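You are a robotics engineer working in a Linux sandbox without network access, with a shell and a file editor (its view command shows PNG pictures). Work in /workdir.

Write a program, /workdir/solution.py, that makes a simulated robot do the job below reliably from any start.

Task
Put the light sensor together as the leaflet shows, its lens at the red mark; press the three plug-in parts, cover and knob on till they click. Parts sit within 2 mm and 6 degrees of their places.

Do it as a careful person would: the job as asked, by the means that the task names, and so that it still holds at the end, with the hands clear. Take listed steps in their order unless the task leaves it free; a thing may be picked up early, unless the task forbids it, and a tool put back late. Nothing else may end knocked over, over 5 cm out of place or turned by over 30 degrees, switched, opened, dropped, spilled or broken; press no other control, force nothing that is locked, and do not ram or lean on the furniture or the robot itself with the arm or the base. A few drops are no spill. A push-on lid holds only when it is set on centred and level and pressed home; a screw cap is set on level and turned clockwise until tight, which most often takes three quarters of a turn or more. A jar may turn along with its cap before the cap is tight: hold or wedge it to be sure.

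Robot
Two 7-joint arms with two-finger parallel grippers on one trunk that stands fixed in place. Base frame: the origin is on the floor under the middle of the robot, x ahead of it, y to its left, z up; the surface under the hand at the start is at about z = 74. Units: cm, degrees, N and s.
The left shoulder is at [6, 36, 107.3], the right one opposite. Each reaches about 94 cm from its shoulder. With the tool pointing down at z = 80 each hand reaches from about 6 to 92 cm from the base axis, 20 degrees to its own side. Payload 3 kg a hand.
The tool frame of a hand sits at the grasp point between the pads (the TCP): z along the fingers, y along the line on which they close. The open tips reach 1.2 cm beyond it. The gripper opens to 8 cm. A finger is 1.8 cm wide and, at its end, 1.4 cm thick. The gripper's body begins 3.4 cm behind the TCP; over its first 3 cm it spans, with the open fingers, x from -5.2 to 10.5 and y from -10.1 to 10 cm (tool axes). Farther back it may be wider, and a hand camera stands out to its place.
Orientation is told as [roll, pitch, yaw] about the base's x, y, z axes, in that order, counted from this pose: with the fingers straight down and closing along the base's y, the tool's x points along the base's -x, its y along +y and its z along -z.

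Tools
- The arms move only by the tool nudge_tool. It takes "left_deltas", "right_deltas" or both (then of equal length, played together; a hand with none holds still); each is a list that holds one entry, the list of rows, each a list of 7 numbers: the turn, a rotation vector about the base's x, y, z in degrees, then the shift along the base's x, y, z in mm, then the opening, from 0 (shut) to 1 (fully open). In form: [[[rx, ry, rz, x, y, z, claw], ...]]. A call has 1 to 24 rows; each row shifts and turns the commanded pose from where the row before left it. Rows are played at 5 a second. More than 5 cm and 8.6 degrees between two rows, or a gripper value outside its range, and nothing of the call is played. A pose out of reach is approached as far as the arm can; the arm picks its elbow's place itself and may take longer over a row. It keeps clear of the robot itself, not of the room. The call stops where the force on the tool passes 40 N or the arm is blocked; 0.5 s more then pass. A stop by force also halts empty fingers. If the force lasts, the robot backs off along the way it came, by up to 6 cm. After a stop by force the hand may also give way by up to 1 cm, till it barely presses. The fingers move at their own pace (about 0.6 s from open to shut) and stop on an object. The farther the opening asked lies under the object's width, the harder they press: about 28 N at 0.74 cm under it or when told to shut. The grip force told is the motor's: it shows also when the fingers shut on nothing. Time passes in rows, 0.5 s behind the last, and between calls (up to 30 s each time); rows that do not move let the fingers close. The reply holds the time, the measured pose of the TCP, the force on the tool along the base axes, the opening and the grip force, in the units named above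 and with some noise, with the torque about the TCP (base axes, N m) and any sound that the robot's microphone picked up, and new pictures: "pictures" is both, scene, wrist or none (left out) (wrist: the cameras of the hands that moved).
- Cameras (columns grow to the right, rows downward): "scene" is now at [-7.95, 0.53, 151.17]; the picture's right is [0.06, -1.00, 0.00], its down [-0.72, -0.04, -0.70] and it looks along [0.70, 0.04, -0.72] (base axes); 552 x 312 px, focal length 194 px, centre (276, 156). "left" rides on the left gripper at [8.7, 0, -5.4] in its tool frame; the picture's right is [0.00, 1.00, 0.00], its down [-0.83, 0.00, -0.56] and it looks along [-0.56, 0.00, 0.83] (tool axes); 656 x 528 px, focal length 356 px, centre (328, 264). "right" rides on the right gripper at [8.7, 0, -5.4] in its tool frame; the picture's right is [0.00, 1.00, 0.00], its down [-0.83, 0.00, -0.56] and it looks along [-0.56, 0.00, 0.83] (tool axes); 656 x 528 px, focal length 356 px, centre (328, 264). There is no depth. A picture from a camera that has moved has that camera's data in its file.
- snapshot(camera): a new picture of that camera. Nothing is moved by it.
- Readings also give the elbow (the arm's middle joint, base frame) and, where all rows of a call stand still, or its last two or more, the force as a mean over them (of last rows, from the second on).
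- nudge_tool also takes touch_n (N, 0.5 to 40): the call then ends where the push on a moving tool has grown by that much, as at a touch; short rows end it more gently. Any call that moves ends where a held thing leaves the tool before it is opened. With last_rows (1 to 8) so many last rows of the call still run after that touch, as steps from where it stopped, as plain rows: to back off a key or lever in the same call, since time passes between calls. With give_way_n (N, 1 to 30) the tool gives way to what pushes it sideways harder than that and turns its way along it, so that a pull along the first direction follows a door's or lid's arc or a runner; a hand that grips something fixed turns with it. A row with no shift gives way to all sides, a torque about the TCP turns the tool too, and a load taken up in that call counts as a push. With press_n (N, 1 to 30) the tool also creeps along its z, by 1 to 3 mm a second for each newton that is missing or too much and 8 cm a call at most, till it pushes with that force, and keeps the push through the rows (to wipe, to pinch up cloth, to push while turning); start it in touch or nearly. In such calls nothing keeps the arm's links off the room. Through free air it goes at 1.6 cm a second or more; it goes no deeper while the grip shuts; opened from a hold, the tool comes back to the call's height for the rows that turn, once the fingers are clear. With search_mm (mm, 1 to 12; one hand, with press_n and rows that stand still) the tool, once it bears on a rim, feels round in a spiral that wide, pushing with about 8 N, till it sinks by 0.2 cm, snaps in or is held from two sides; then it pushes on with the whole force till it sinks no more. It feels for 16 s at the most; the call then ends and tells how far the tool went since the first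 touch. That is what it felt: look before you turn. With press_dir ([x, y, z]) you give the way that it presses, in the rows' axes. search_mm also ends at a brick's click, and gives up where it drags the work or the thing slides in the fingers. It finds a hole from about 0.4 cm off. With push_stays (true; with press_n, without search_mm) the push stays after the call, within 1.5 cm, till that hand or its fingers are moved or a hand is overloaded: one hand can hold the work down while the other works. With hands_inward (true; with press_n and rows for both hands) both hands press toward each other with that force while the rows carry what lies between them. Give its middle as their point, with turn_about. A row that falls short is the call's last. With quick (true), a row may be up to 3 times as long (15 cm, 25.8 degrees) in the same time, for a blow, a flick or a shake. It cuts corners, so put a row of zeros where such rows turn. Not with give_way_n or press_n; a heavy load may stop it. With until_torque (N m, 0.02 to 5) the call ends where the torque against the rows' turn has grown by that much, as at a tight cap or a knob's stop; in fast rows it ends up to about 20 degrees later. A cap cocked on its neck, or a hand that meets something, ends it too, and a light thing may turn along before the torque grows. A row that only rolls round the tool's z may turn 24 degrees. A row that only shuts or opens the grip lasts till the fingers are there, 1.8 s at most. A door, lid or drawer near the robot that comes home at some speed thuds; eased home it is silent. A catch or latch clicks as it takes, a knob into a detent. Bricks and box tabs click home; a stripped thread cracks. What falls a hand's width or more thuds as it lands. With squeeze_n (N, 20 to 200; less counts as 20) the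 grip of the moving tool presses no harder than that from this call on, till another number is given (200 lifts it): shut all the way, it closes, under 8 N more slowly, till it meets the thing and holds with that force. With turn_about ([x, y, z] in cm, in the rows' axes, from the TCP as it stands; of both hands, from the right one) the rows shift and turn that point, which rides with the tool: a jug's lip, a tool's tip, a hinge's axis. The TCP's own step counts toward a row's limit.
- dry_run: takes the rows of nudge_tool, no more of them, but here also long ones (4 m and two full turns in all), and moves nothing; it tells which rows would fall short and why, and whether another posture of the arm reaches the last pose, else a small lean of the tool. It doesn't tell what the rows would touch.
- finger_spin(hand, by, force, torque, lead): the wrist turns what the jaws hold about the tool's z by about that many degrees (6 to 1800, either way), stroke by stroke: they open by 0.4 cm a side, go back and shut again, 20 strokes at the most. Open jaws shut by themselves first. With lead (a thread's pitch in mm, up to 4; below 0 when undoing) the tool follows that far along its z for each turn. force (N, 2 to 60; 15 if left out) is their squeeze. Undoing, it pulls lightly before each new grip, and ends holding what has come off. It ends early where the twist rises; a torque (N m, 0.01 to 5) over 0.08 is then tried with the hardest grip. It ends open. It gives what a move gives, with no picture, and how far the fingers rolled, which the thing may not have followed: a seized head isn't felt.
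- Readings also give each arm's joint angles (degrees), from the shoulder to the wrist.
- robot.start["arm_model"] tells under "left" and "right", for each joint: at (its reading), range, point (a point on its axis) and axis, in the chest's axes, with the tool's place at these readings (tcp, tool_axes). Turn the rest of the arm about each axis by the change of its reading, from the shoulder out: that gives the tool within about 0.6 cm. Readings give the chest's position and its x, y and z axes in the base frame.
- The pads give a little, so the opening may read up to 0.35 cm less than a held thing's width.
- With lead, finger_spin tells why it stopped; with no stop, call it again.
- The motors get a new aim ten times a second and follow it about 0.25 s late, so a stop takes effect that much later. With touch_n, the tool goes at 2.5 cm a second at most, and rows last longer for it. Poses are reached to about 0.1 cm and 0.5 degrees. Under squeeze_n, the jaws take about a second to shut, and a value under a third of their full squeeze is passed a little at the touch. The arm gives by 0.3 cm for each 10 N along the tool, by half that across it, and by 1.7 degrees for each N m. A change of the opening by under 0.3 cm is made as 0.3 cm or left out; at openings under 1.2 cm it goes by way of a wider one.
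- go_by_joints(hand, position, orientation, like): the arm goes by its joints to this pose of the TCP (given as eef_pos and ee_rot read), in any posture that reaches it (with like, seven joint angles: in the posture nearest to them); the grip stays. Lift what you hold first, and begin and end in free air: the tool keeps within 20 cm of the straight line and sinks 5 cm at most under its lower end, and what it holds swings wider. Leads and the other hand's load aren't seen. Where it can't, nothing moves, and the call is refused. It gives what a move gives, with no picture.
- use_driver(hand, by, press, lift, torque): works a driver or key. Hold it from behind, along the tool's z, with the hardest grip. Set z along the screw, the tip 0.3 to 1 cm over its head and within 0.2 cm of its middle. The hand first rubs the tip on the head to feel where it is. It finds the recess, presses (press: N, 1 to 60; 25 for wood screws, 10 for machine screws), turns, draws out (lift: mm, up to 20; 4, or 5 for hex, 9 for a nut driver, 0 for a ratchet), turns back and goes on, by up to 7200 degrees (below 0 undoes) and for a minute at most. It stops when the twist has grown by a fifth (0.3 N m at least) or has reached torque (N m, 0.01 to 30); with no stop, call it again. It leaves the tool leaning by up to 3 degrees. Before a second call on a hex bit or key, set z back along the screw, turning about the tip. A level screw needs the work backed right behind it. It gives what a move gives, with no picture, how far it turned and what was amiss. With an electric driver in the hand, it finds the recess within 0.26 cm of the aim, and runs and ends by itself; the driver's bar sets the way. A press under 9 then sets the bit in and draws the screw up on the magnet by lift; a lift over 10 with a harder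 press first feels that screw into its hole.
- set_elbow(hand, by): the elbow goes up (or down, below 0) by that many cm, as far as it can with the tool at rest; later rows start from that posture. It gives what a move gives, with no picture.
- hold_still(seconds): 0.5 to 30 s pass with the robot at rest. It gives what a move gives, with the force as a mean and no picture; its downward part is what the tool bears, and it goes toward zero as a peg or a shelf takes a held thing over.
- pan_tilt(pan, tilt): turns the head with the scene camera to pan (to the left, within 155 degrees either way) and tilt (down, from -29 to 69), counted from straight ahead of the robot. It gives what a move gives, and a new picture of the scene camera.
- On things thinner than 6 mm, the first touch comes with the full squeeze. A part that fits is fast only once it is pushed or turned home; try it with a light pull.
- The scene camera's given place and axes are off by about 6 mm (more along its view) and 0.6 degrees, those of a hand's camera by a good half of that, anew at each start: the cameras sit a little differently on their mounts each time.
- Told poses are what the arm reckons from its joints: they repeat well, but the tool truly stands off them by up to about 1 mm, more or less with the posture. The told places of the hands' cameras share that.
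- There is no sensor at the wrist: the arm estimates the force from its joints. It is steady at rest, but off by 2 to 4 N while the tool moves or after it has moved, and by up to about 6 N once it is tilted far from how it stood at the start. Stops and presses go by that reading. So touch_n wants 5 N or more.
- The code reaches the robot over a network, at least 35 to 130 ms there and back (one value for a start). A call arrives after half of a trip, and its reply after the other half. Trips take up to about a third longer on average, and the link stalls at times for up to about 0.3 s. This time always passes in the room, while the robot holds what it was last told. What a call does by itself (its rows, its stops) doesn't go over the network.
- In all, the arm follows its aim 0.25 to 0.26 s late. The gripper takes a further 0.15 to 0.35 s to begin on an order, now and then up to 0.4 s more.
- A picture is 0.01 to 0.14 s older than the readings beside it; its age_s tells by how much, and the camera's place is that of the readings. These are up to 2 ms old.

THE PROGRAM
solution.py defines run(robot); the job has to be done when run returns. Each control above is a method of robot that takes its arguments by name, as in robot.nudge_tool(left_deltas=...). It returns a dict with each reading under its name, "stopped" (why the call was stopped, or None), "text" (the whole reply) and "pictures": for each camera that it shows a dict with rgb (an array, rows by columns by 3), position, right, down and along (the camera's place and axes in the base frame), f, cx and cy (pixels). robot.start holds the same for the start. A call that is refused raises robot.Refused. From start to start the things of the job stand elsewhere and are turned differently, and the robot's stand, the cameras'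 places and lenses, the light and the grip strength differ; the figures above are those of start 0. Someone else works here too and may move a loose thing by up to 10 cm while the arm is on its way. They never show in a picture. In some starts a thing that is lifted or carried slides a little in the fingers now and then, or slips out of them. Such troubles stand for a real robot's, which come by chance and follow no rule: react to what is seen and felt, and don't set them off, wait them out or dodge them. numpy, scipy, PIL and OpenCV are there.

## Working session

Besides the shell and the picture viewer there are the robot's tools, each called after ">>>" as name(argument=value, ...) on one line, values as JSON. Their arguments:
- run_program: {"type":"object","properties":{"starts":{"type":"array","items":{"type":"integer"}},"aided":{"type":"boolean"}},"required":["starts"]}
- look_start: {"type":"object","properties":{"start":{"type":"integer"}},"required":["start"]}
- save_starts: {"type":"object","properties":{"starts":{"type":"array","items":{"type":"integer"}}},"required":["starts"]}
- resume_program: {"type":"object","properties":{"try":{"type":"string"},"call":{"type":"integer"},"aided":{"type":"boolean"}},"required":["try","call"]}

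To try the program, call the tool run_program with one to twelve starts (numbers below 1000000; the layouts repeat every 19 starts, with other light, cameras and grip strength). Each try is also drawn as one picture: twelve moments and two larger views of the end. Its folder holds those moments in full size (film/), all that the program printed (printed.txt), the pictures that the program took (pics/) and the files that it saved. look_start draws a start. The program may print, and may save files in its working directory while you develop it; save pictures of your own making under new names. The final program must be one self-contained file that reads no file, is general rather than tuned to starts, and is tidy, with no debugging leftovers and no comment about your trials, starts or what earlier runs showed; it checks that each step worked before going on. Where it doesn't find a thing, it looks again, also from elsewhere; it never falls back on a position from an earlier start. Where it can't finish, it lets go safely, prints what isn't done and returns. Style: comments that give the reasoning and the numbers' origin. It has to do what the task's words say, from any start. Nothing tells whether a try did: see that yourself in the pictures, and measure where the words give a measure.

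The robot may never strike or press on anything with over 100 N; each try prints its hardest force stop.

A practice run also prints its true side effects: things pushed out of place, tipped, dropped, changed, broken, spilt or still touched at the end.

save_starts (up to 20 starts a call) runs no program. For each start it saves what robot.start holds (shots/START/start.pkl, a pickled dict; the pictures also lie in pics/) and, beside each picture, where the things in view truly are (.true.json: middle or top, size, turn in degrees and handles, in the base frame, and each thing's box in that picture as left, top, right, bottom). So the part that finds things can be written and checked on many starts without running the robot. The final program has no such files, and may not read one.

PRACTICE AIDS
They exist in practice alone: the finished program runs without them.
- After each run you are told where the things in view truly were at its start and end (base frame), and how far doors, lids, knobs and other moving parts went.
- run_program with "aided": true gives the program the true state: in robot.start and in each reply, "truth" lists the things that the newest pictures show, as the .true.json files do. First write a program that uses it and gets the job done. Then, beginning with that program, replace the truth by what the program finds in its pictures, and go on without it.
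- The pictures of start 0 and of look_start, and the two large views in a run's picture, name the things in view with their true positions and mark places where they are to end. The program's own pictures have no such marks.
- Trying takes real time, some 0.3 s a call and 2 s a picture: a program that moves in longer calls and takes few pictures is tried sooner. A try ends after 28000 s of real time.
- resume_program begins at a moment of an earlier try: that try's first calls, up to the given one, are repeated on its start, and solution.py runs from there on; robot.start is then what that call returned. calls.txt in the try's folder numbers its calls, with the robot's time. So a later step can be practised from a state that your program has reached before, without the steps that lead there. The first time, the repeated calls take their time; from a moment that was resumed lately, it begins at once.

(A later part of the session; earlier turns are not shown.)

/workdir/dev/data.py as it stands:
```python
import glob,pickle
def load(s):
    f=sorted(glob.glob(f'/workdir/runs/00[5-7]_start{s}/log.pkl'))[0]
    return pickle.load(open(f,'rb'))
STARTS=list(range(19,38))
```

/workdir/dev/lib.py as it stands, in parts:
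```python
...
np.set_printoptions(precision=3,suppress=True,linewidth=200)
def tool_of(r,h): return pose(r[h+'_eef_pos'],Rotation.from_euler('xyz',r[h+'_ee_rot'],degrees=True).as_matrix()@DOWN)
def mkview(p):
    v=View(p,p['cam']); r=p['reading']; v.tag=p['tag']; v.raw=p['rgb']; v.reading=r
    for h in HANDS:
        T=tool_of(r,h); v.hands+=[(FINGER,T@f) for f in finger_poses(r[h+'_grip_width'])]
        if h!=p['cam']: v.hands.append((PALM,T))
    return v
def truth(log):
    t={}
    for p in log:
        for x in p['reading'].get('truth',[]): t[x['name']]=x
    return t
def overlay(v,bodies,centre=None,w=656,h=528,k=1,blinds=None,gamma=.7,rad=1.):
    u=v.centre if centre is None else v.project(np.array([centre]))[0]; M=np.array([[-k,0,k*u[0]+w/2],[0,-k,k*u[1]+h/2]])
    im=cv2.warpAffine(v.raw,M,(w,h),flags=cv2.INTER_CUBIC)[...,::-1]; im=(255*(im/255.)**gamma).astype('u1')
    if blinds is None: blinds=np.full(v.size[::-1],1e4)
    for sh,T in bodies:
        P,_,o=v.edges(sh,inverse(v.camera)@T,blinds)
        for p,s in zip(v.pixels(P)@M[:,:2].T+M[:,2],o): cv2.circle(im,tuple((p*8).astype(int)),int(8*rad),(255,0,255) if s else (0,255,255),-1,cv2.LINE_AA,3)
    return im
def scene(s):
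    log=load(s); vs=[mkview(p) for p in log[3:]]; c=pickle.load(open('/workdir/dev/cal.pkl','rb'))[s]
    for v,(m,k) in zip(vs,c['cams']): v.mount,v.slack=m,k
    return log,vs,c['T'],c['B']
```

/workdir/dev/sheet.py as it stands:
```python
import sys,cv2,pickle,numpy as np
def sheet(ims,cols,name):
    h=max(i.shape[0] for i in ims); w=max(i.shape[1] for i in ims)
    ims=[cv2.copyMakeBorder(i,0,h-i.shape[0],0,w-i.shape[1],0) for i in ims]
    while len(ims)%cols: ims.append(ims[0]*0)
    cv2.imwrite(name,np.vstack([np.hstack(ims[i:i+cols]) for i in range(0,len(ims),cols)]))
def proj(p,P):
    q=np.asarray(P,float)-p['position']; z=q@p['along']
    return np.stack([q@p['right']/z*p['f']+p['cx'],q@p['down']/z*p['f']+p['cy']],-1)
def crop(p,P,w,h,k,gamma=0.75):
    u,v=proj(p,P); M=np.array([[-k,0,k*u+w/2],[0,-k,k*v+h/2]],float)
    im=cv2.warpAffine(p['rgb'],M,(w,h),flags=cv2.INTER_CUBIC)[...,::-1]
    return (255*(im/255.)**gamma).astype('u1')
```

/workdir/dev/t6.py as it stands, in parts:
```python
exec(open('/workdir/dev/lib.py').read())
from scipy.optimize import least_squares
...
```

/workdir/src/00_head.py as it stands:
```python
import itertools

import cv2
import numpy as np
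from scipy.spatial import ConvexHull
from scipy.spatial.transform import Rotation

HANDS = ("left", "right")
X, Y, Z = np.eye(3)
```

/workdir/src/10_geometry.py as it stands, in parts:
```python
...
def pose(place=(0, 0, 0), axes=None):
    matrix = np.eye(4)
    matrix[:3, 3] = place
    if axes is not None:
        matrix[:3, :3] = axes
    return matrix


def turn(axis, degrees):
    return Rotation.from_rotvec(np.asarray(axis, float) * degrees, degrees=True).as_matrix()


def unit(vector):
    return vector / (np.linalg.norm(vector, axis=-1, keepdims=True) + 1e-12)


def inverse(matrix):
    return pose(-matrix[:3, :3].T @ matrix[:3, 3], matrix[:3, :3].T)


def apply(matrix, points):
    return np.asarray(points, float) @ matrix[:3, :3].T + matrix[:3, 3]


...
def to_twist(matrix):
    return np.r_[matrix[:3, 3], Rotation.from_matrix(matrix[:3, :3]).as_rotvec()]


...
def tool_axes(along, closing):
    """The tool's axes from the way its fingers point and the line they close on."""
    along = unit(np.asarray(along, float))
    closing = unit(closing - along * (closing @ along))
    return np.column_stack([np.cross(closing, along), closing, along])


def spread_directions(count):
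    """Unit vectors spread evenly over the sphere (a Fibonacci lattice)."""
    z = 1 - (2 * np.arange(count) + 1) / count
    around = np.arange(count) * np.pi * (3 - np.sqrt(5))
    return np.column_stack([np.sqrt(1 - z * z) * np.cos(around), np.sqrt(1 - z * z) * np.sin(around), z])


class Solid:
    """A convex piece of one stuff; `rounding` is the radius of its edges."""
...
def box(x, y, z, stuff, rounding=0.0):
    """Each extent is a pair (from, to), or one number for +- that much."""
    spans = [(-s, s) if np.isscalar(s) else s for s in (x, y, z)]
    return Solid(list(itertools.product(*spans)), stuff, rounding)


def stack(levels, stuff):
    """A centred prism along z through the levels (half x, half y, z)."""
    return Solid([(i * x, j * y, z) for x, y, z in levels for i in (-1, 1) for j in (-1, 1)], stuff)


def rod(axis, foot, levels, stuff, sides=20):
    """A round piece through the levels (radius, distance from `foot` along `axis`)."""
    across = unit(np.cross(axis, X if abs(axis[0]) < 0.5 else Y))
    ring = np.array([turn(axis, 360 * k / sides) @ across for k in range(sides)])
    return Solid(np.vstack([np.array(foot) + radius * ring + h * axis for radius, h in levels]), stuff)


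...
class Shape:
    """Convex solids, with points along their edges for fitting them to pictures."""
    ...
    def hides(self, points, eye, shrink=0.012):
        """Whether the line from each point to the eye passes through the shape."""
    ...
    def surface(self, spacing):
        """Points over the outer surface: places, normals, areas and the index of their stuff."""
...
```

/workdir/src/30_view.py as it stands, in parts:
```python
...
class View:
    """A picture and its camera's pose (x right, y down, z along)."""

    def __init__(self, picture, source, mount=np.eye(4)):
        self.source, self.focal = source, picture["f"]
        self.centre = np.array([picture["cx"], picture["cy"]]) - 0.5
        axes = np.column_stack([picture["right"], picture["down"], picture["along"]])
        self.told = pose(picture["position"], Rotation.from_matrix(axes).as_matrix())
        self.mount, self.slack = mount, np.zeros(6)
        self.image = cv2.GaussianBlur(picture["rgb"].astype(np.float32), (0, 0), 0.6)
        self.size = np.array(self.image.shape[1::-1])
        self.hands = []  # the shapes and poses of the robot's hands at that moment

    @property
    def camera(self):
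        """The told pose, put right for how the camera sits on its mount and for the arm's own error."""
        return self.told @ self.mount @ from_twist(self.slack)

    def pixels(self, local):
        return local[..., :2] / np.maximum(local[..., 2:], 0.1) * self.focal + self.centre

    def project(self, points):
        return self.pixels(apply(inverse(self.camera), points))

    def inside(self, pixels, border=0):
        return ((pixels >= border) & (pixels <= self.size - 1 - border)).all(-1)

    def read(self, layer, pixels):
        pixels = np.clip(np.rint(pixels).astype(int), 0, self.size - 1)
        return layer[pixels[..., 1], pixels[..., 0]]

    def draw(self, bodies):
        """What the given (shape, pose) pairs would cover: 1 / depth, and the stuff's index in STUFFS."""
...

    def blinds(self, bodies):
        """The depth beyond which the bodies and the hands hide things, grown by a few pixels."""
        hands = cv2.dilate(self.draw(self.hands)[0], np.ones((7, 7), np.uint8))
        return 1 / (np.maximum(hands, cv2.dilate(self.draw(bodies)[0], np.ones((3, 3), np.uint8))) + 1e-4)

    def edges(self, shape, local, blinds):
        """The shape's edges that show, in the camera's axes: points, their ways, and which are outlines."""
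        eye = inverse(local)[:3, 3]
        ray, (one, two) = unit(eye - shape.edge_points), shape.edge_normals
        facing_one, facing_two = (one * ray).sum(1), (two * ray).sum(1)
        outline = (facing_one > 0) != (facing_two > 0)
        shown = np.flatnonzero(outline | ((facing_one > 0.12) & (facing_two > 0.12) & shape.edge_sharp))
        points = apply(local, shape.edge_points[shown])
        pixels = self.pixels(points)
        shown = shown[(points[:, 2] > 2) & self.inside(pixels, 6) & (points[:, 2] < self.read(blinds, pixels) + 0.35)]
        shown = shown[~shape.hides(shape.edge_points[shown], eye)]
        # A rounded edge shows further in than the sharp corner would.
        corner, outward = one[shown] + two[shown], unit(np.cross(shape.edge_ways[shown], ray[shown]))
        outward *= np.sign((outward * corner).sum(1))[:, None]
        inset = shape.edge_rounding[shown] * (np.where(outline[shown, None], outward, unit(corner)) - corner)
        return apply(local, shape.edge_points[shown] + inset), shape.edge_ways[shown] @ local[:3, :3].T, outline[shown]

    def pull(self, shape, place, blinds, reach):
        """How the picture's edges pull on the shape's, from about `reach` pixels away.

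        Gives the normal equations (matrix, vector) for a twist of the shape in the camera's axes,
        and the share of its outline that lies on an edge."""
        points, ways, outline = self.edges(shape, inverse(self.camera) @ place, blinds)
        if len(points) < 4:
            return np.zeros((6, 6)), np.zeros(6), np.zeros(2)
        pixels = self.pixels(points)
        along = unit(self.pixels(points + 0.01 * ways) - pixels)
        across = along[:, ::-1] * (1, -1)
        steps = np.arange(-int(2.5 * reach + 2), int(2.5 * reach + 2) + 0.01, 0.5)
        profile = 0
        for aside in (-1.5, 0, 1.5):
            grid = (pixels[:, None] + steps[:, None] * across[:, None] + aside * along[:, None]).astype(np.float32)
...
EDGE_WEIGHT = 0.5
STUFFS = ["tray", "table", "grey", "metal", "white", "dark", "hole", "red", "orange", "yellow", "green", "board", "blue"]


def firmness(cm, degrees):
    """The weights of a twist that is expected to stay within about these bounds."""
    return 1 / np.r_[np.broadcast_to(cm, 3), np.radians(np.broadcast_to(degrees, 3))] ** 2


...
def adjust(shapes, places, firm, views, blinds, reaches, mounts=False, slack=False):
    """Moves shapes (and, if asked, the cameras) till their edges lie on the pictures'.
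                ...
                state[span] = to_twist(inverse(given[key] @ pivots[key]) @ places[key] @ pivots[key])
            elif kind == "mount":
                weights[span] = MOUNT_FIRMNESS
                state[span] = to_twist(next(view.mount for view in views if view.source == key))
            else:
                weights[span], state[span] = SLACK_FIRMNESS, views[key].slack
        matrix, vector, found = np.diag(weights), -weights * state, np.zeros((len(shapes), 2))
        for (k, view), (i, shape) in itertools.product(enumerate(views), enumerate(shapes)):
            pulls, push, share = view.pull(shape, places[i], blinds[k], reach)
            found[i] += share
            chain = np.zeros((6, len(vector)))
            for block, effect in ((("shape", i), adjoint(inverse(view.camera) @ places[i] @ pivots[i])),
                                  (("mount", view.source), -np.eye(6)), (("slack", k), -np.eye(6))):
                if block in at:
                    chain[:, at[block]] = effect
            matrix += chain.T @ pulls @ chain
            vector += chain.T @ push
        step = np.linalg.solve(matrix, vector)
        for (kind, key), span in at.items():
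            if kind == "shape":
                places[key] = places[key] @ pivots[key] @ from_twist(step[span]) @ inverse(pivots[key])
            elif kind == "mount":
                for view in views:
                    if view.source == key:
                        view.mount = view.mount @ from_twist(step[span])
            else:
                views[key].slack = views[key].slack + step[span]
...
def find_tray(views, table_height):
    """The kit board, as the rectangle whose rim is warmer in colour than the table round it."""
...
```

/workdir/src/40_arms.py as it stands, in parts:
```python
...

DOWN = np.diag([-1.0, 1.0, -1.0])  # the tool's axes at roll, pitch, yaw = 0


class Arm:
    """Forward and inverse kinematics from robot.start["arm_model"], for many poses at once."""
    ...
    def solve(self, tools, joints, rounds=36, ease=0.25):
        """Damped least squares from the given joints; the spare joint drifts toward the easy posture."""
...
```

```bash
cd /workdir && cat > src/25_hand.py <<'E'


# The hand in its tool's axes, from the task's figures and from pictures of it.
DOWN = np.diag([-1.0, 1.0, -1.0])  # the tool's axes at roll, pitch, yaw = 0
CAMERA = pose((8.66, 0, -5.34), np.column_stack([Y, unit(np.array([-0.827, 0, -0.562])),
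                                                 unit(np.array([-0.562, 0, 0.827]))]))
TIP, PAD_BACK, PAD_HALF = 1.15, -0.68, 0.88  # where a pad ends and begins along z; half its width


def finger_solids():
    """One finger, with y counted outward from its pad's face."""
    def piece(levels, stuff):
        return Solid([(s * half, y, z) for z, half, inner, outer in levels for s in SIGNS for y in (inner, outer)], stuff)
    return [piece([(TIP, 0.6, 0, 1.4), (0.9, PAD_HALF, 0, 1.45), (PAD_BACK, PAD_HALF, 0, 1.45)], "dark"),
            piece([(PAD_BACK, 0.93, 0.8, 1.55), (-1.76, 1.0, 1.4, 2.25), (-3.4, 1.05, 1.4, 2.6)], "grey")]


FINGER = Shape(finger_solids(), 0.2)
PALM = Shape([box(2.1, 10.3, (-12, -3.4), "grey"), box((-5.25, -2), 1.8, (-9, -4.5), "dark"),
              box((-7.5, 0), 7.5, (-16, -10.5), "grey"), rod(Z, (0, 0, 0), [(4.5, -20), (4.5, -10)], "grey", 12),
              box((2, 7), 0.6, (-10, -6.5), "dark"), box((7, 10.5), 1.4, (-8, -4.3), "dark")], 3)
# The lines on a finger that its own camera sees sharply, each from one end to the other.
FINGER_LINES = np.array([[(0.93, 0.15, -0.646), (0.93, 0.85, -0.646)], [(0.93, 0.94, -0.646), (0.893, 0.956, 0.9)],
                         [(0.893, 0.15, 0.9), (0.893, 1.45, 0.9)], [(0.93, 1.433, -0.646), (0.893, 1.449, 0.9)],
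                         [(-0.85, 0.1, -0.646), (-0.85, 0.82, -0.646)], [(0.93, 0.82, -0.646), (-0.85, 0.82, -0.646)]])


def finger_poses(opening):
    return [pose(Y * opening / 2), pose(-Y * opening / 2, turn(Z, 180))]


def told_tool(reading, hand):
    axes = Rotation.from_euler("xyz", reading[hand + "_ee_rot"], degrees=True).as_matrix()
    return pose(reading[hand + "_eef_pos"], axes @ DOWN)
E
python - <<'E'
s=open('/workdir/src/40_arms.py').read()
s=s.replace('''DOWN = np.diag([-1.0, 1.0, -1.0])  # the tool's axes at roll, pitch, yaw = 0


''','')
open('/workdir/src/40_arms.py','w').write(s)
s=open('/workdir/src/30_view.py').read()
s=s.replace('''    def __init__(self, picture, source, mount=np.eye(4)):
        self.source, self.focal = source, picture["f"]
''','''    def __init__(self, reading, source, mount=np.eye(4)):
        picture = reading["pictures"][source]
        self.source, self.focal = source, picture["f"]
''')
s=s.replace('''        self.hands = []  # the shapes and poses of the robot's hands at that moment
''','''        self.tools = {hand: told_tool(reading, hand) for hand in HANDS}
        self.openings = {hand: reading[hand + "_grip_width"] for hand in HANDS}
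''')
s=s.replace('''    def pixels(self, local):''','''    @property
    def tool(self):
        """Where the hand that carries this camera truly was."""
        return self.camera @ inverse(CAMERA @ self.mount)

    def pixels(self, local):''')
s=s.replace('''        hands = cv2.dilate(self.draw(self.hands)[0], np.ones((7, 7), np.uint8))
        return 1 / (np.maximum(hands, cv2.dilate(self.draw(bodies)[0], np.ones((3, 3), np.uint8))) + 1e-4)
''','''        hands = []
        for hand, tool in self.tools.items():
            own = hand == self.source
            hands += [(FINGER, (self.tool if own else tool) @ finger) for finger in finger_poses(self.openings[hand])]
            hands += [] if own else [(PALM, tool)]
        return 1 / (np.maximum(cv2.dilate(self.draw(hands)[0], np.ones((7, 7), np.uint8)),
                               cv2.dilate(self.draw(bodies)[0], np.ones((3, 3), np.uint8))) + 1e-4)
''')
s=s.replace('''    def edges(self, shape, local, blinds):
        """The shape's edges that show, in the camera's axes: points, their ways, and which are outlines."""
''','''    def finger_edges(self):
        """The lines on this camera's own fingers, as `edges` gives them."""
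        starts, runs = FINGER_LINES[:, 0], FINGER_LINES[:, 1] - FINGER_LINES[:, 0]
        points = np.vstack([starts + t * runs for t in np.linspace(0.12, 0.88, 6)]) + Y * self.openings[self.source] / 2
        ways, local = np.tile(unit(runs), (6, 1)), inverse(CAMERA @ self.mount)
        points, ways = (np.vstack([a, a * (1, -1, 1)]) for a in (points, ways))
        return apply(local, points), ways @ local[:3, :3].T, np.ones(len(points), bool)

    def edges(self, shape, place, blinds):
        """The shape's edges that show, in the camera's axes: points, their ways, and which are outlines."""
        local = inverse(self.camera) @ place
''')
s=s.replace('''    def pull(self, shape, place, blinds, reach):
        """How the picture's edges pull on the shape's, from about `reach` pixels away.
''','''    def pull(self, points, ways, outline, reach):
        """How the picture's edges pull on those of a shape, from about `reach` pixels away.
''')
s=s.replace('''        points, ways, outline = self.edges(shape, inverse(self.camera) @ place, blinds)
''','')
s=s.replace('''view.pull(shape, places[i], blinds[k], reach)''','''view.pull(*view.edges(shape, places[i], blinds[k]), reach)''')
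s=s.replace('''        step = np.linalg.solve(matrix, vector)
''','''        for view in views if mounts else []:  # the fingers tie a camera to its own tool
            pulls, push, _ = view.pull(*view.finger_edges(), 2 * reach - 0.5)
            span = at["mount", view.source]
            matrix[span, span] += pulls
            vector[span] -= push
        step = np.linalg.solve(matrix, vector)
''')
open('/workdir/src/30_view.py','w').write(s)
s=open('/workdir/dev/lib.py').read()
a=s.index('def tool_of'); b=s.index('def truth')
s=s[:a]+'''def mkview(p):
    v=View({**p['reading'],'pictures':{p['cam']:p}},p['cam']); v.tag=p['tag']; v.raw=p['rgb']; v.reading=p['reading']
    return v
'''+s[b:]
s=s.replace("v.edges(sh,inverse(v.camera)@T,blinds)","v.edges(sh,T,blinds)")
open('/workdir/dev/lib.py','w').write(s)
E
cat > dev/t2.py <<'E'
exec(open('/workdir/dev/lib.py').read())
SLAB=Shape([box(*TRAY_HALF,(-TRAY_THICKNESS,0),"tray")],0.5)
out={}
for s in STARTS:
    log=load(s); vs=[mkview(p) for p in log]; tr=truth(log)['sensor kit board']['centre']; t=time.time()
    vs=vs[3:]; c,T=find_tray([v for v in vs if v.tag=='survey'],74)
    bl=[v.blinds([]) for v in vs]
    (T,),f0=adjust([SLAB],[T],[firmness(1,(.1,.1,2))],vs,bl,(8,8,6,4,3,2),mounts=True)
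    bl=[v.blinds([(SHAPES['tray'],T),(SHAPES['base'],T)]) for v in vs]
    (T,B),f=adjust([SHAPES['tray'],SHAPES['base']],[T,T],[firmness(1,(.1,.1,2)),firmness(.2,(.1,.1,1))],vs,bl,(2,1.5,1,.7,.7),mounts=True,slack=True)
    dg=np.r_[1,1,1,57.3,57.3,57.3]
    ff=[v.pull(*v.finger_edges(),1)[2] for v in vs]; ff=[a/b for a,b in ff]
    print(s,f0.round(2),f.round(2),round(min(ff),2),(to_twist(T)*dg-np.r_[tr[:2],74.8,0,0,0]).round(2),(np.std([v.slack for v in vs],0)*dg).round(2),round(time.time()-t,1))
    out[s]=dict(T=T,B=B,cams=[(v.mount,v.slack) for v in vs])
pickle.dump(out,open('dev/cal.pkl','wb'))
E
export OMP_NUM_THREADS=1; python dev/t2.py
```

```text
19 [0.82] [0.58 0.65] 0.53 [ 0.03  0.04 -0.02  0.04  0.    0.03] [0.02 0.03 0.05 0.04 0.02 0.02] 3.0
20 [0.76] [0.62 0.74] 0.64 [ 0.04  0.04  0.02 -0.03 -0.14  0.01] [0.04 0.04 0.04 0.04 0.01 0.03] 3.0
21 [0.84] [0.65 0.75] 0.72 [-0.01  0.01  0.01 -0.08 -0.02  0.04] [0.04 0.04 0.04 0.05 0.03 0.03] 3.0
22 [0.87] [0.68 0.74] 0.67 [-0.01  0.06 -0.    0.01  0.03  0.07] [0.04 0.03 0.04 0.04 0.02 0.02] 3.0
23 [0.74] [0.62 0.7 ] 0.69 [-0.05  0.03  0.02  0.07  0.03  0.27] [0.04 0.04 0.03 0.05 0.06 0.04] 2.9
24 [0.83] [0.65 0.75] 0.7 [-0.03  0.06  0.03 -0.06  0.13  0.14] [0.02 0.03 0.05 0.05 0.02 0.02] 2.9
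25 [0.81] [0.65 0.72] 0.66 [-0.04  0.01 -0.04 -0.03  0.04 -0.04] [0.04 0.05 0.04 0.05 0.03 0.02] 2.9
26 [0.85] [0.61 0.68] 0.63 [-0.01  0.03 -0.01  0.05  0.06 -0.16] [0.03 0.04 0.03 0.04 0.02 0.01] 2.9
27 [0.83] [0.62 0.73] 0.69 [-0.02  0.09  0.02  0.05 -0.01  0.05] [0.01 0.03 0.03 0.06 0.03 0.03] 2.8
28 [0.83] [0.67 0.78] 0.68 [-0.03  0.07 -0.01  0.05 -0.02  0.14] [0.03 0.03 0.05 0.05 0.02 0.03] 2.9
29 [0.82] [0.62 0.7 ] 0.66 [ 0.01 -0.    0.02  0.   -0.15  0.13] [0.04 0.03 0.03 0.05 0.03 0.02] 2.8
30 [0.8] [0.66 0.75] 0.72 [ 0.05  0.16 -0.02  0.08 -0.06 -0.03] [0.04 0.06 0.03 0.05 0.03 0.03] 3.0
31 [0.82] [0.65 0.74] 0.7 [-0.04  0.09 -0.02  0.03  0.05  0.16] [0.04 0.04 0.03 0.05 0.02 0.02] 2.9
32 [0.87] [0.66 0.74] 0.7 [ 0.02  0.07 -0.01  0.09 -0.03 -0.08] [0.05 0.05 0.04 0.05 0.03 0.02] 2.6
33 [0.79] [0.62 0.73] 0.69 [-0.06  0.05 -0.06  0.12  0.11  0.17] [0.04 0.03 0.04 0.06 0.03 0.02] 2.6
34 [0.84] [0.66 0.74] 0.7 [ 0.01  0.01  0.02  0.04 -0.03  0.04] [0.04 0.04 0.04 0.05 0.03 0.02] 2.9
35 [0.82] [0.67 0.75] 0.7 [ 0.01  0.02 -0.11 -0.03 -0.02  0.02] [0.04 0.03 0.07 0.05 0.02 0.02] 2.8
36 [0.84] [0.65 0.75] 0.66 [ 0.04  0.04  0.02  0.   -0.07 -0.08] [0.03 0.03 0.03 0.04 0.03 0.02] 2.6
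37 [0.87] [0.66 0.73] 0.7 [-0.    0.05 -0.01 -0.03  0.06  0.02] [0.03 0.04 0.03 0.05 0.02 0.02] 2.8
```

```bash
cd /workdir && cat > dev/t7.py <<'E'
exec(open('/workdir/dev/lib.py').read())
rows=[];S={}
for s in STARTS:
    log,vs,T,B=scene(s); tr=truth(log); line=f'{s}'
    for v in vs:
        near,st=v.draw([(SHAPES['tray'],T),(SHAPES['base'],B)]); bl=v.blinds([])
        m=(st==0)&(bl>100); w=np.median(v.image[m],0); v.white=w
        if v is vs[0] or v is vs[6]: line+=f' | {w.round().astype(int)}'
        else: line+=f' {w[1]:.0f}'
        for n,t in tr.items():
            if n in('sensor leaflet','grey t-shirt','yellow cloth','sensor kit board'): continue
            c=np.array(t['centre']); u=v.project([c])[0]
            if v.inside(u,5) and v.read(bl,u)>100 and v.tag=='survey' and np.linalg.norm(c-v.camera[:3,3])<32:
                x,y=u.round().astype(int); S.setdefault(n,[]).append(np.median(v.image[y-4:y+5,x-4:x+5].reshape(-1,3),0)/w)
        for c in([0,28,-.8],[0,-28,-.8],[-14,0,-.8],[12.5,22,-.8]):
            u=v.project(apply(T,[c]))[0]
            if v.inside(u,5) and v.read(bl,u)>100: S.setdefault('table',[]).append(v.read(v.image,u)/w)
    print(line)
for n,a in S.items():
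    a=np.log(np.array(a)+.02); f=np.c_[a[:,0]-a[:,1],a[:,2]-a[:,1],a.max(1)]
    print(n,len(a),*np.percentile(f,[5,50,95],axis=0).T.round(2))
E
OMP_NUM_THREADS=1 python dev/t7.py
```

```text
19 | [130 124 120] 110 116 111 101 106 | [97 92 93] 100 97 109 99 85
20 | [132 127 121] 121 140 111 117 122 | [138 131 128] 123 125 125 121 122
21 | [148 140 135] 126 136 120 116 115 | [145 137 131] 133 130 136 125 110
22 | [152 150 146] 140 145 129 134 139 | [115 108 102] 114 115 118 115 107
23 | [134 123 116] 120 115 110 119 108 | [147 140 124] 141 130 122 126 131
24 | [163 154 145] 148 146 150 155 135 | [136 132 126] 137 131 122 127 123
25 | [132 126 120] 113 115 118 116 109 | [115 111 113] 115 118 120 104 97
26 | [144 140 134] 124 133 122 135 119 | [134 135 131] 143 136 129 132 114
27 | [148 137 131] 124 135 121 113 135 | [128 123 119] 132 116 118 120 98
28 | [149 141 136] 130 132 128 126 142 | [122 118 120] 120 135 121 115 109
29 | [129 126 123] 133 123 111 117 115 | [98 98 95] 111 100 106 93 84
30 | [135 127 122] 125 125 110 120 107 | [132 123 115] 130 120 125 116 111
31 | [130 122 120] 121 135 119 124 124 | [114 110 109] 112 109 113 107 95
32 | [146 138 130] 136 141 132 124 124 | [136 132 124] 117 120 116 114 98
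33 | [134 129 124] 128 136 120 114 124 | [130 125 119] 126 113 117 110 100
34 | [122 121 121] 108 115 112 113 103 | [126 126 124] 120 119 117 119 105
35 | [126 122 116] 124 128 128 121 122 | [119 112 105] 110 106 119 103 106
36 | [146 141 133] 130 141 125 127 135 | [123 110 107] 113 120 117 107 94
37 | [138 127 121] 127 140 121 115 134 | [127 125 122] 124 125 114 110 108
lens panel 85 [0.44 0.82 0.98] [0.12 0.21 0.25] [-0.7  -0.22  0.01]
socket panel 78 [-0.11 -0.08 -0.03] [0.14 0.2  0.25] [-0.79 -0.59 -0.09]
circuit board 78 [-0.37 -0.31 -0.21] [0.33 0.41 0.47] [-0.25 -0.14 -0.03]
relay 85 [0.24 0.44 0.46] [-0.51 -0.42  0.09] [-0.58  0.13  0.29]
sensor base 131 [-0.07 -0.06 -0.05] [0.07 0.13 0.14] [-0.13 -0.04  0.16]
table 434 [-0.3  -0.24 -0.18] [0.14 0.22 0.28] [-0.17  0.14  0.3 ]
blade fuse 78 [0.04 0.09 0.1 ] [-0.87 -0.78 -0.29] [-0.08  0.15  0.36]
terminal plug 81 [-0.61 -0.57 -0.34] [-0.35 -0.32 -0.1 ] [-0.53 -0.02  0.16]
sensor cover 79 [-0.44 -0.4  -0.26] [0.27 0.39 0.43] [-0.15  0.    0.09]
trimmer knob 90 [-0.11 -0.05 -0.03] [0.08 0.15 0.24] [-0.88 -0.42  0.46]
```

```bash
cd /workdir && cat > src/28_colour.py <<'E'


# --------------------------------------------------------------------------
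# Colours. A pixel is told by log(red / green), log(blue / green) and the log of
# its brightest channel, all relative to the kit board in the same picture, so
# that neither the light nor a camera's cast matters.
# --------------------------------------------------------------------------

COLOURS = {  # the mean of the three figures, and their spread
    "tray": ((0.0, 0.0, 0.0), (0.04, 0.05, 0.22)),
    "table": ((-0.24, 0.22, 0.1), (0.05, 0.05, 0.22)),
    "grey": ((-0.06, 0.13, -0.15), (0.04, 0.05, 0.25)),
    "metal": ((-0.06, 0.13, -0.1), (0.05, 0.06, 0.35)),
    "white": ((-0.05, 0.1, 0.35), (0.04, 0.06, 0.2)),
    "dark": ((-0.08, 0.2, -0.85), (0.05, 0.07, 0.25)),
    "hole": ((-0.08, 0.2, -0.85), (0.15, 0.15, 0.5)),
    "red": ((0.85, 0.2, -0.2), (0.2, 0.08, 0.3)),
    "orange": ((0.44, -0.42, 0.0), (0.08, 0.12, 0.3)),
    "yellow": ((0.09, -0.75, 0.1), (0.06, 0.2, 0.3)),
    "green": ((-0.57, -0.32, -0.1), (0.1, 0.07, 0.3)),
    "board": ((-0.6, -0.2, -0.55), (0.15, 0.08, 0.25)),
    "blue": ((-0.4, 0.39, -0.1), (0.06, 0.06, 0.3)),
}
STUFFS = list(COLOURS) + ["print"]
ALIKE = [{"grey", "metal", "white"}, {"dark", "hole"}, {"green", "board"}]
COLOUR_LOW, COLOUR_STEP, COLOUR_COUNT = np.array([-1.2, -1.4, -2.0]), np.array([0.03, 0.03, 0.08]), (90, 75, 36)


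def colour_evidence():
    """For each stuff and each cell of colour: from -1 (surely another stuff) to 1 (surely this)."""
    cells = COLOUR_LOW + COLOUR_STEP * (np.indices(COLOUR_COUNT).reshape(3, -1).T + 0.5)
    likely = {name: (1 + (((cells - mean) / spread) ** 2).sum(1) / 8) ** -5.5 / np.prod(spread)  # heavy tails
              for name, (mean, spread) in COLOURS.items()}
    rows = []
    for name, own in likely.items():
        kin = set().union({name, "hole"}, *(group for group in ALIKE if name in group))
        other = np.max([value for key, value in likely.items() if key not in kin], 0) + 0.05
        rows.append((own - other) / (own + other))
    return np.array(rows, np.float32)


def colour_cells(image, white):
    logs = np.log(image / white + np.float32(0.02))
    figures = np.stack([logs[..., 0] - logs[..., 1], logs[..., 2] - logs[..., 1], logs.max(-1)], -1)
    cells = ((figures - COLOUR_LOW) / COLOUR_STEP).astype(np.int32)
    return np.ravel_multi_index(np.moveaxis(cells, -1, 0), COLOUR_COUNT, mode="clip").astype(np.int32)


EVIDENCE = colour_evidence()
E
python - <<'E'
s=open('/workdir/src/30_view.py').read()
s=s.replace('''STUFFS = ["tray", "table", "grey", "metal", "white", "dark", "hole", "red", "orange", "yellow", "green", "board", "blue"]
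''','')
a=s.index('    def blinds(self, bodies):'); b=s.index('    def finger_edges')
s=s[:a]+'''    def scenery(self, bodies):
        """The depth beyond which the bodies and the hands hide things, and the stuff that is seen there."""
        hands = []
        for hand, tool in self.tools.items():
            own = hand == self.source
            hands += [(FINGER, (self.tool if own else tool) @ finger) for finger in finger_poses(self.openings[hand])]
            hands += [] if own else [(PALM, tool)]
        # Both are grown by a few pixels, the hands by more since their shapes are rougher.
        hands = cv2.dilate(self.draw(hands)[0], np.ones((7, 7), np.uint8))
        nearness, stuff = self.draw(bodies)
        stuff[hands > nearness] = STUFFS.index("print")
        return 1 / (np.maximum(hands, cv2.dilate(nearness, np.ones((3, 3), np.uint8))) + 1e-4), stuff

    def blinds(self, bodies):
        return self.scenery(bodies)[0]

    def balance(self, bodies, white):
        """Sorts the pixels by colour, against the kit board where enough of it shows, else against `white`."""
        board = self.scenery(bodies)[1] == STUFFS.index("tray")
        self.white = np.median(self.image[board], 0) if board.mean() > 0.08 or white is None else white
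        self.cells = colour_cells(self.image, self.white)

'''+s[b:]
open('/workdir/src/30_view.py','w').write(s)
E
cat > src/32_find.py <<'E'


# --------------------------------------------------------------------------
# Finding a part: colour says roughly how it lies, edges say exactly
# --------------------------------------------------------------------------

SIDES = spread_directions(200).astype(np.float32)
CUBE_TURNS = Rotation.create_group("O").as_matrix()
# Every way that a part may lie, about 17 degrees apart.
ALL_TURNS = np.array([turn(Z, yaw) @ tool_axes(up, X + 0.1 * Y).T for up in spread_directions(140)
                      for yaw in range(0, 360, 18)])


class Finder:
    """Scores poses of a shape by how much of what they would cover has the right colours."""

    def __init__(self, shape, main_stuff):
        self.shape, self.main = shape, STUFFS.index(main_stuff)
        rough = shape.surface(0.3)[2].sum()
        points, normals, areas, stuffs = shape.surface(np.sqrt(rough / 420))
        self.points = (points - shape.middle).astype(np.float32)
        self.stuffs = np.array([STUFFS.index(name) for name in shape.stuffs])[stuffs]
        cover = np.array([areas * np.maximum(normals @ side, 0) * ~shape.hides(points + 0.01 * normals, 100 * side)
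                          for side in SIDES], np.float32)
        # From each side only the points that show are kept, as many for all sides.
        self.shown = np.argsort(-cover, axis=1)[:, :int(np.percentile((cover > 0).sum(1), 90))]
        self.cover = np.take_along_axis(cover, self.shown, 1)

    def score(self, middles, axes, sights):
        """For each pose the area that speaks for it less that against it, and the area in sight (cm2)."""
        gain, seen = np.zeros((2, len(middles)))
        for view, blinds, known in sights:
            to_camera = inverse(view.camera).astype(np.float32)
            local, centres = (to_camera[:3, :3] @ axes).astype(np.float32), apply(to_camera, middles).astype(np.float32)
            side = (-(centres[:, None] @ local)[:, 0] @ SIDES.T).argmax(1)
            shown = self.shown[side]
            points = self.points[shown] @ local.transpose(0, 2, 1) + centres[:, None]
            pixels = view.pixels(points)
            u, v = (np.clip(pixels[..., k] + 0.5, 0, view.size[k] - 1).astype(np.int32) for k in (0, 1))
            at, stuffs = v * view.size[0] + u, self.stuffs[shown]
            area = self.cover[side] * (view.inside(pixels) & (points[..., 2] < blinds.take(at) + 0.4))
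            evidence = EVIDENCE[stuffs, view.cells.take(at)]
            # A colour that something else explains already is no reason for this part to be there.
            behind = known.take(at)
            evidence[(evidence > 0) & ((behind == stuffs) | (behind == STUFFS.index("print")))] *= 0.2
            gain += (area * evidence).sum(1)
            seen += area.sum(1)
        return gain, seen

    def climb(self, middles, axes, sights, spread, keep, rounds=9):
        """Random search from each start, narrowing as it goes; gives the `keep` best different poses."""
        chance = np.random.default_rng(0)
        for step in range(rounds):
            scale = spread * 0.12 ** (step / (rounds - 1))
            shifts = chance.normal(size=(len(middles), 40, 3)) * scale
            spins = chance.normal(size=(len(middles), 40, 3)) * min(0.25, scale / (0.7 * self.shape.radius))
            shifts[:, 0] = spins[:, 0] = 0
            tried = Rotation.from_rotvec(spins.reshape(-1, 3)).as_matrix() @ np.repeat(axes, 40, 0)
            gain = self.score((middles[:, None] + shifts).reshape(-1, 3), tried, sights)[0].reshape(-1, 40)
            elite = np.argsort(-gain, axis=1)[:, :5, None]
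            middles = middles + np.take_along_axis(shifts, elite, 1).mean(1)
            axes = Rotation.from_rotvec(np.take_along_axis(spins, elite, 1).mean(1)).as_matrix() @ axes
            best = distinct(axes, np.sort(gain)[:, -5:].mean(1), max(keep, int(0.75 * len(middles))), 12)
            middles, axes = middles[best], axes[best]
        return [pose(m - a @ self.shape.middle, a) for m, a in zip(middles[:keep], axes[:keep])]

    def spots(self, sights, tray, reach, count):
        """The likeliest places of the part's middle, where most views see its main colour."""
        cell = 0.4
        grid = np.stack(np.meshgrid(np.arange(*reach[0], cell), np.arange(*reach[1], cell), np.arange(-0.4, 2.5, 0.5),
                                    indexing="ij"), -1)
        points, votes, voters = apply(tray, grid), 0, 1.5
        for view, blinds, known in sights:
            local = apply(inverse(view.camera), points)
            pixels = view.pixels(local)
            seen = view.inside(pixels) & (local[..., 2] > 3) & (local[..., 2] < view.read(blinds, pixels) + 0.5)
            there = (EVIDENCE[self.main].take(view.cells) > 0) & (known != self.main) & (known != STUFFS.index("print"))
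            votes, voters = votes + seen * view.read(there, pixels), voters + seen
        size = self.shape.radius / 3
        votes = gaussian_filter((votes / voters) ** 2, (size / cell, size / cell, 0.7))
        found = []
        while len(found) < count and votes.max() > (0.3 * found[0][0] if found else 0.003):
            peak = np.unravel_index(votes.argmax(), votes.shape)
            found.append((votes[peak], points[peak]))
            votes[np.linalg.norm((points - points[peak])[..., :2], axis=-1) < 0.6 + self.shape.radius] = 0
        return [place for _, place in found]

    def best_sights(self, sights, spot, count=5):
        """The nearest views that show the spot."""
        def rank(sight):
            local = apply(inverse(sight[0].camera), spot + self.shape.radius / 2 * np.vstack([np.eye(3), -np.eye(3)[:2]]))
            pixels = sight[0].pixels(local)
            shows = sight[0].inside(pixels) & (local[:, 2] > 2) & (local[:, 2] < sight[0].read(sight[1], pixels) + 0.5)
            return shows.mean() / np.linalg.norm(local[0])
        return [sight for sight in sorted(sights, key=rank, reverse=True)[:count] if rank(sight) > 0]

    def settle(self, place, sights, firm=firmness(0.5, 20), reaches=(3, 2, 1.5, 1, 1, 0.7, 0.7)):
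        """Fits the edges from a rough pose. Gives the pose and how well it fits."""
        views, blinds = [s[0] for s in sights], [s[1] for s in sights]
        (place,), (outline,) = adjust([self.shape], [place], [firm], views, blinds, reaches)
        gain, seen = self.score(apply(place, [self.shape.middle]), place[None, :3, :3], sights)
        return Fit(place, gain[0], gain[0] / (seen[0] + 1e-3), outline)

    def around(self, spot, sights):
        """The fits near a spot, best first, with nothing known of how the part is turned."""
        middles = np.tile(spot, (len(ALL_TURNS), 1))
        best = distinct(ALL_TURNS, self.score(middles, ALL_TURNS, sights)[0], 24, 30)
        place = self.climb(middles[best], ALL_TURNS[best], sights, 0.2 + 0.1 * self.shape.radius, 1)[0]
        # These parts are nearly boxes, so what fits next best is a quarter or a half turn away.
        middles, axes = np.tile(apply(place, self.shape.middle), (24, 1)), place[:3, :3] @ CUBE_TURNS
        fits = [self.settle(rough, sights) for rough in self.climb(middles, axes, sights, 0.25, 6)]
        return sorted(fits, key=Fit.merit, reverse=True)


class Fit(NamedTuple):
    place: np.ndarray
    gain: float     # cm2 of the right colour less those of the wrong one, summed over the views
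    colour: float   # that as a share of the area in sight
    outline: float  # the share of the outline that lies on edges

    def merit(self):
        return self.gain * (0.5 + self.outline)


def distinct(axes, gains, count, degrees):
    """Indices of the best orientations, none of them within so many degrees of a better one."""
    free, chosen = np.ones(len(axes), bool), []
    while len(chosen) < count and free.any():
        chosen.append(np.where(free, gains, -np.inf).argmax())
        free &= (axes * axes[chosen[-1]]).sum((1, 2)) < 1 + 2 * np.cos(np.radians(degrees))
    return chosen


# In this order the telling colours come first, and the dark parts are sought in what is left.
FINDERS = {name: Finder(SHAPES[name], stuff) for name, stuff in (
    ("cover", "blue"), ("board", "board"), ("lens panel", "red"), ("relay", "orange"), ("plug", "green"),
    ("fuse", "yellow"), ("socket panel", "dark"), ("knob", "dark"))}
E
python - <<'E'
s=open('/workdir/src/00_head.py').read()
s=s.replace("import itertools\n","import itertools\nfrom typing import NamedTuple\n").replace("from scipy.spatial import ConvexHull","from scipy.ndimage import gaussian_filter\nfrom scipy.spatial import ConvexHull")
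open('/workdir/src/00_head.py','w').write(s)
E
cat >> dev/lib.py <<'E'
TN={'cover':'sensor cover','board':'circuit board','lens panel':'lens panel','relay':'relay','plug':'terminal plug','fuse':'blade fuse','socket panel':'socket panel','knob':'trimmer knob'}
def vs_truth(name,P,t):
    m=apply(P,SHAPES[name].middle); tilt=np.degrees(np.arccos(np.clip(P[2,2],-1,1)))
    return m-t['centre'],tilt-t.get('tilt',0)
E
cat > dev/t8.py <<'E'
exec(open('/workdir/dev/lib.py').read())
sel=[int(a) for a in sys.argv[1:]] or STARTS
for s in sel:
    log,vs,T,B=scene(s); tr=truth(log); t=time.time()
    fixed=[(SHAPES['tray'],T),(SHAPES['base'],B)]
    for v in vs: v.balance(fixed,None)
    found={}; line=f'{s}'
    for name,F in FINDERS.items():
        bodies=fixed+[(SHAPES[n],p) for n,p in found.items()]
        sights=[(v,*v.scenery(bodies)) for v in vs]
        res=[]
        for spot in F.spots(sights,T,((-14,14.5),(-28,28)),3):
            res.append(F.around(spot,F.best_sights(sights,spot)))
        res.sort(key=lambda r:-r[0].merit())
        if not res: line+=f' {name}:NONE'; continue
        f=res[0][0]; found[name]=f.place; d,dt=vs_truth(name,f.place,tr[TN[name]])
        line+=f' {name[:4]}:{f.colour:.2f}/{f.outline:.2f}'+(f'[d{d.round(2)} t{dt:.0f}]' if np.linalg.norm(d)>.2 or abs(dt)>4 else '')
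    print(line,round(time.time()-t),flush=True)
    pickle.dump(found,open(f'dev/found{s}.pkl','wb'))
E
export OMP_NUM_THREADS=1; time python dev/t8.py 33 20
```

```text
33 cove:0.76/0.42[d[ 0.07 -1.01 -1.16] t84] boar:0.60/0.72 lens:0.81/0.85[d[-0.03  0.06 -0.59] t0] rela:0.74/0.73 plug:0.67/0.75 fuse:0.77/0.67 sock:0.65/0.79[d[-0.05  0.08  0.05] t97] knob:0.64/0.85 29
20 cove:0.67/0.17[d[ 1.58  0.21 -0.88] t154] boar:0.33/0.24[d[-0.23  0.06 -3.84] t109] lens:0.85/0.89[d[ 0.05  0.08 -0.52] t-0] rela:0.67/0.78 plug:0.70/0.80 fuse:0.81/0.74 sock:0.61/0.72[d[0.02 0.11 0.16] t98] knob:0.70/0.82 36
real	1m7.055s
user	1m6.375s
sys	0m0.649s
```

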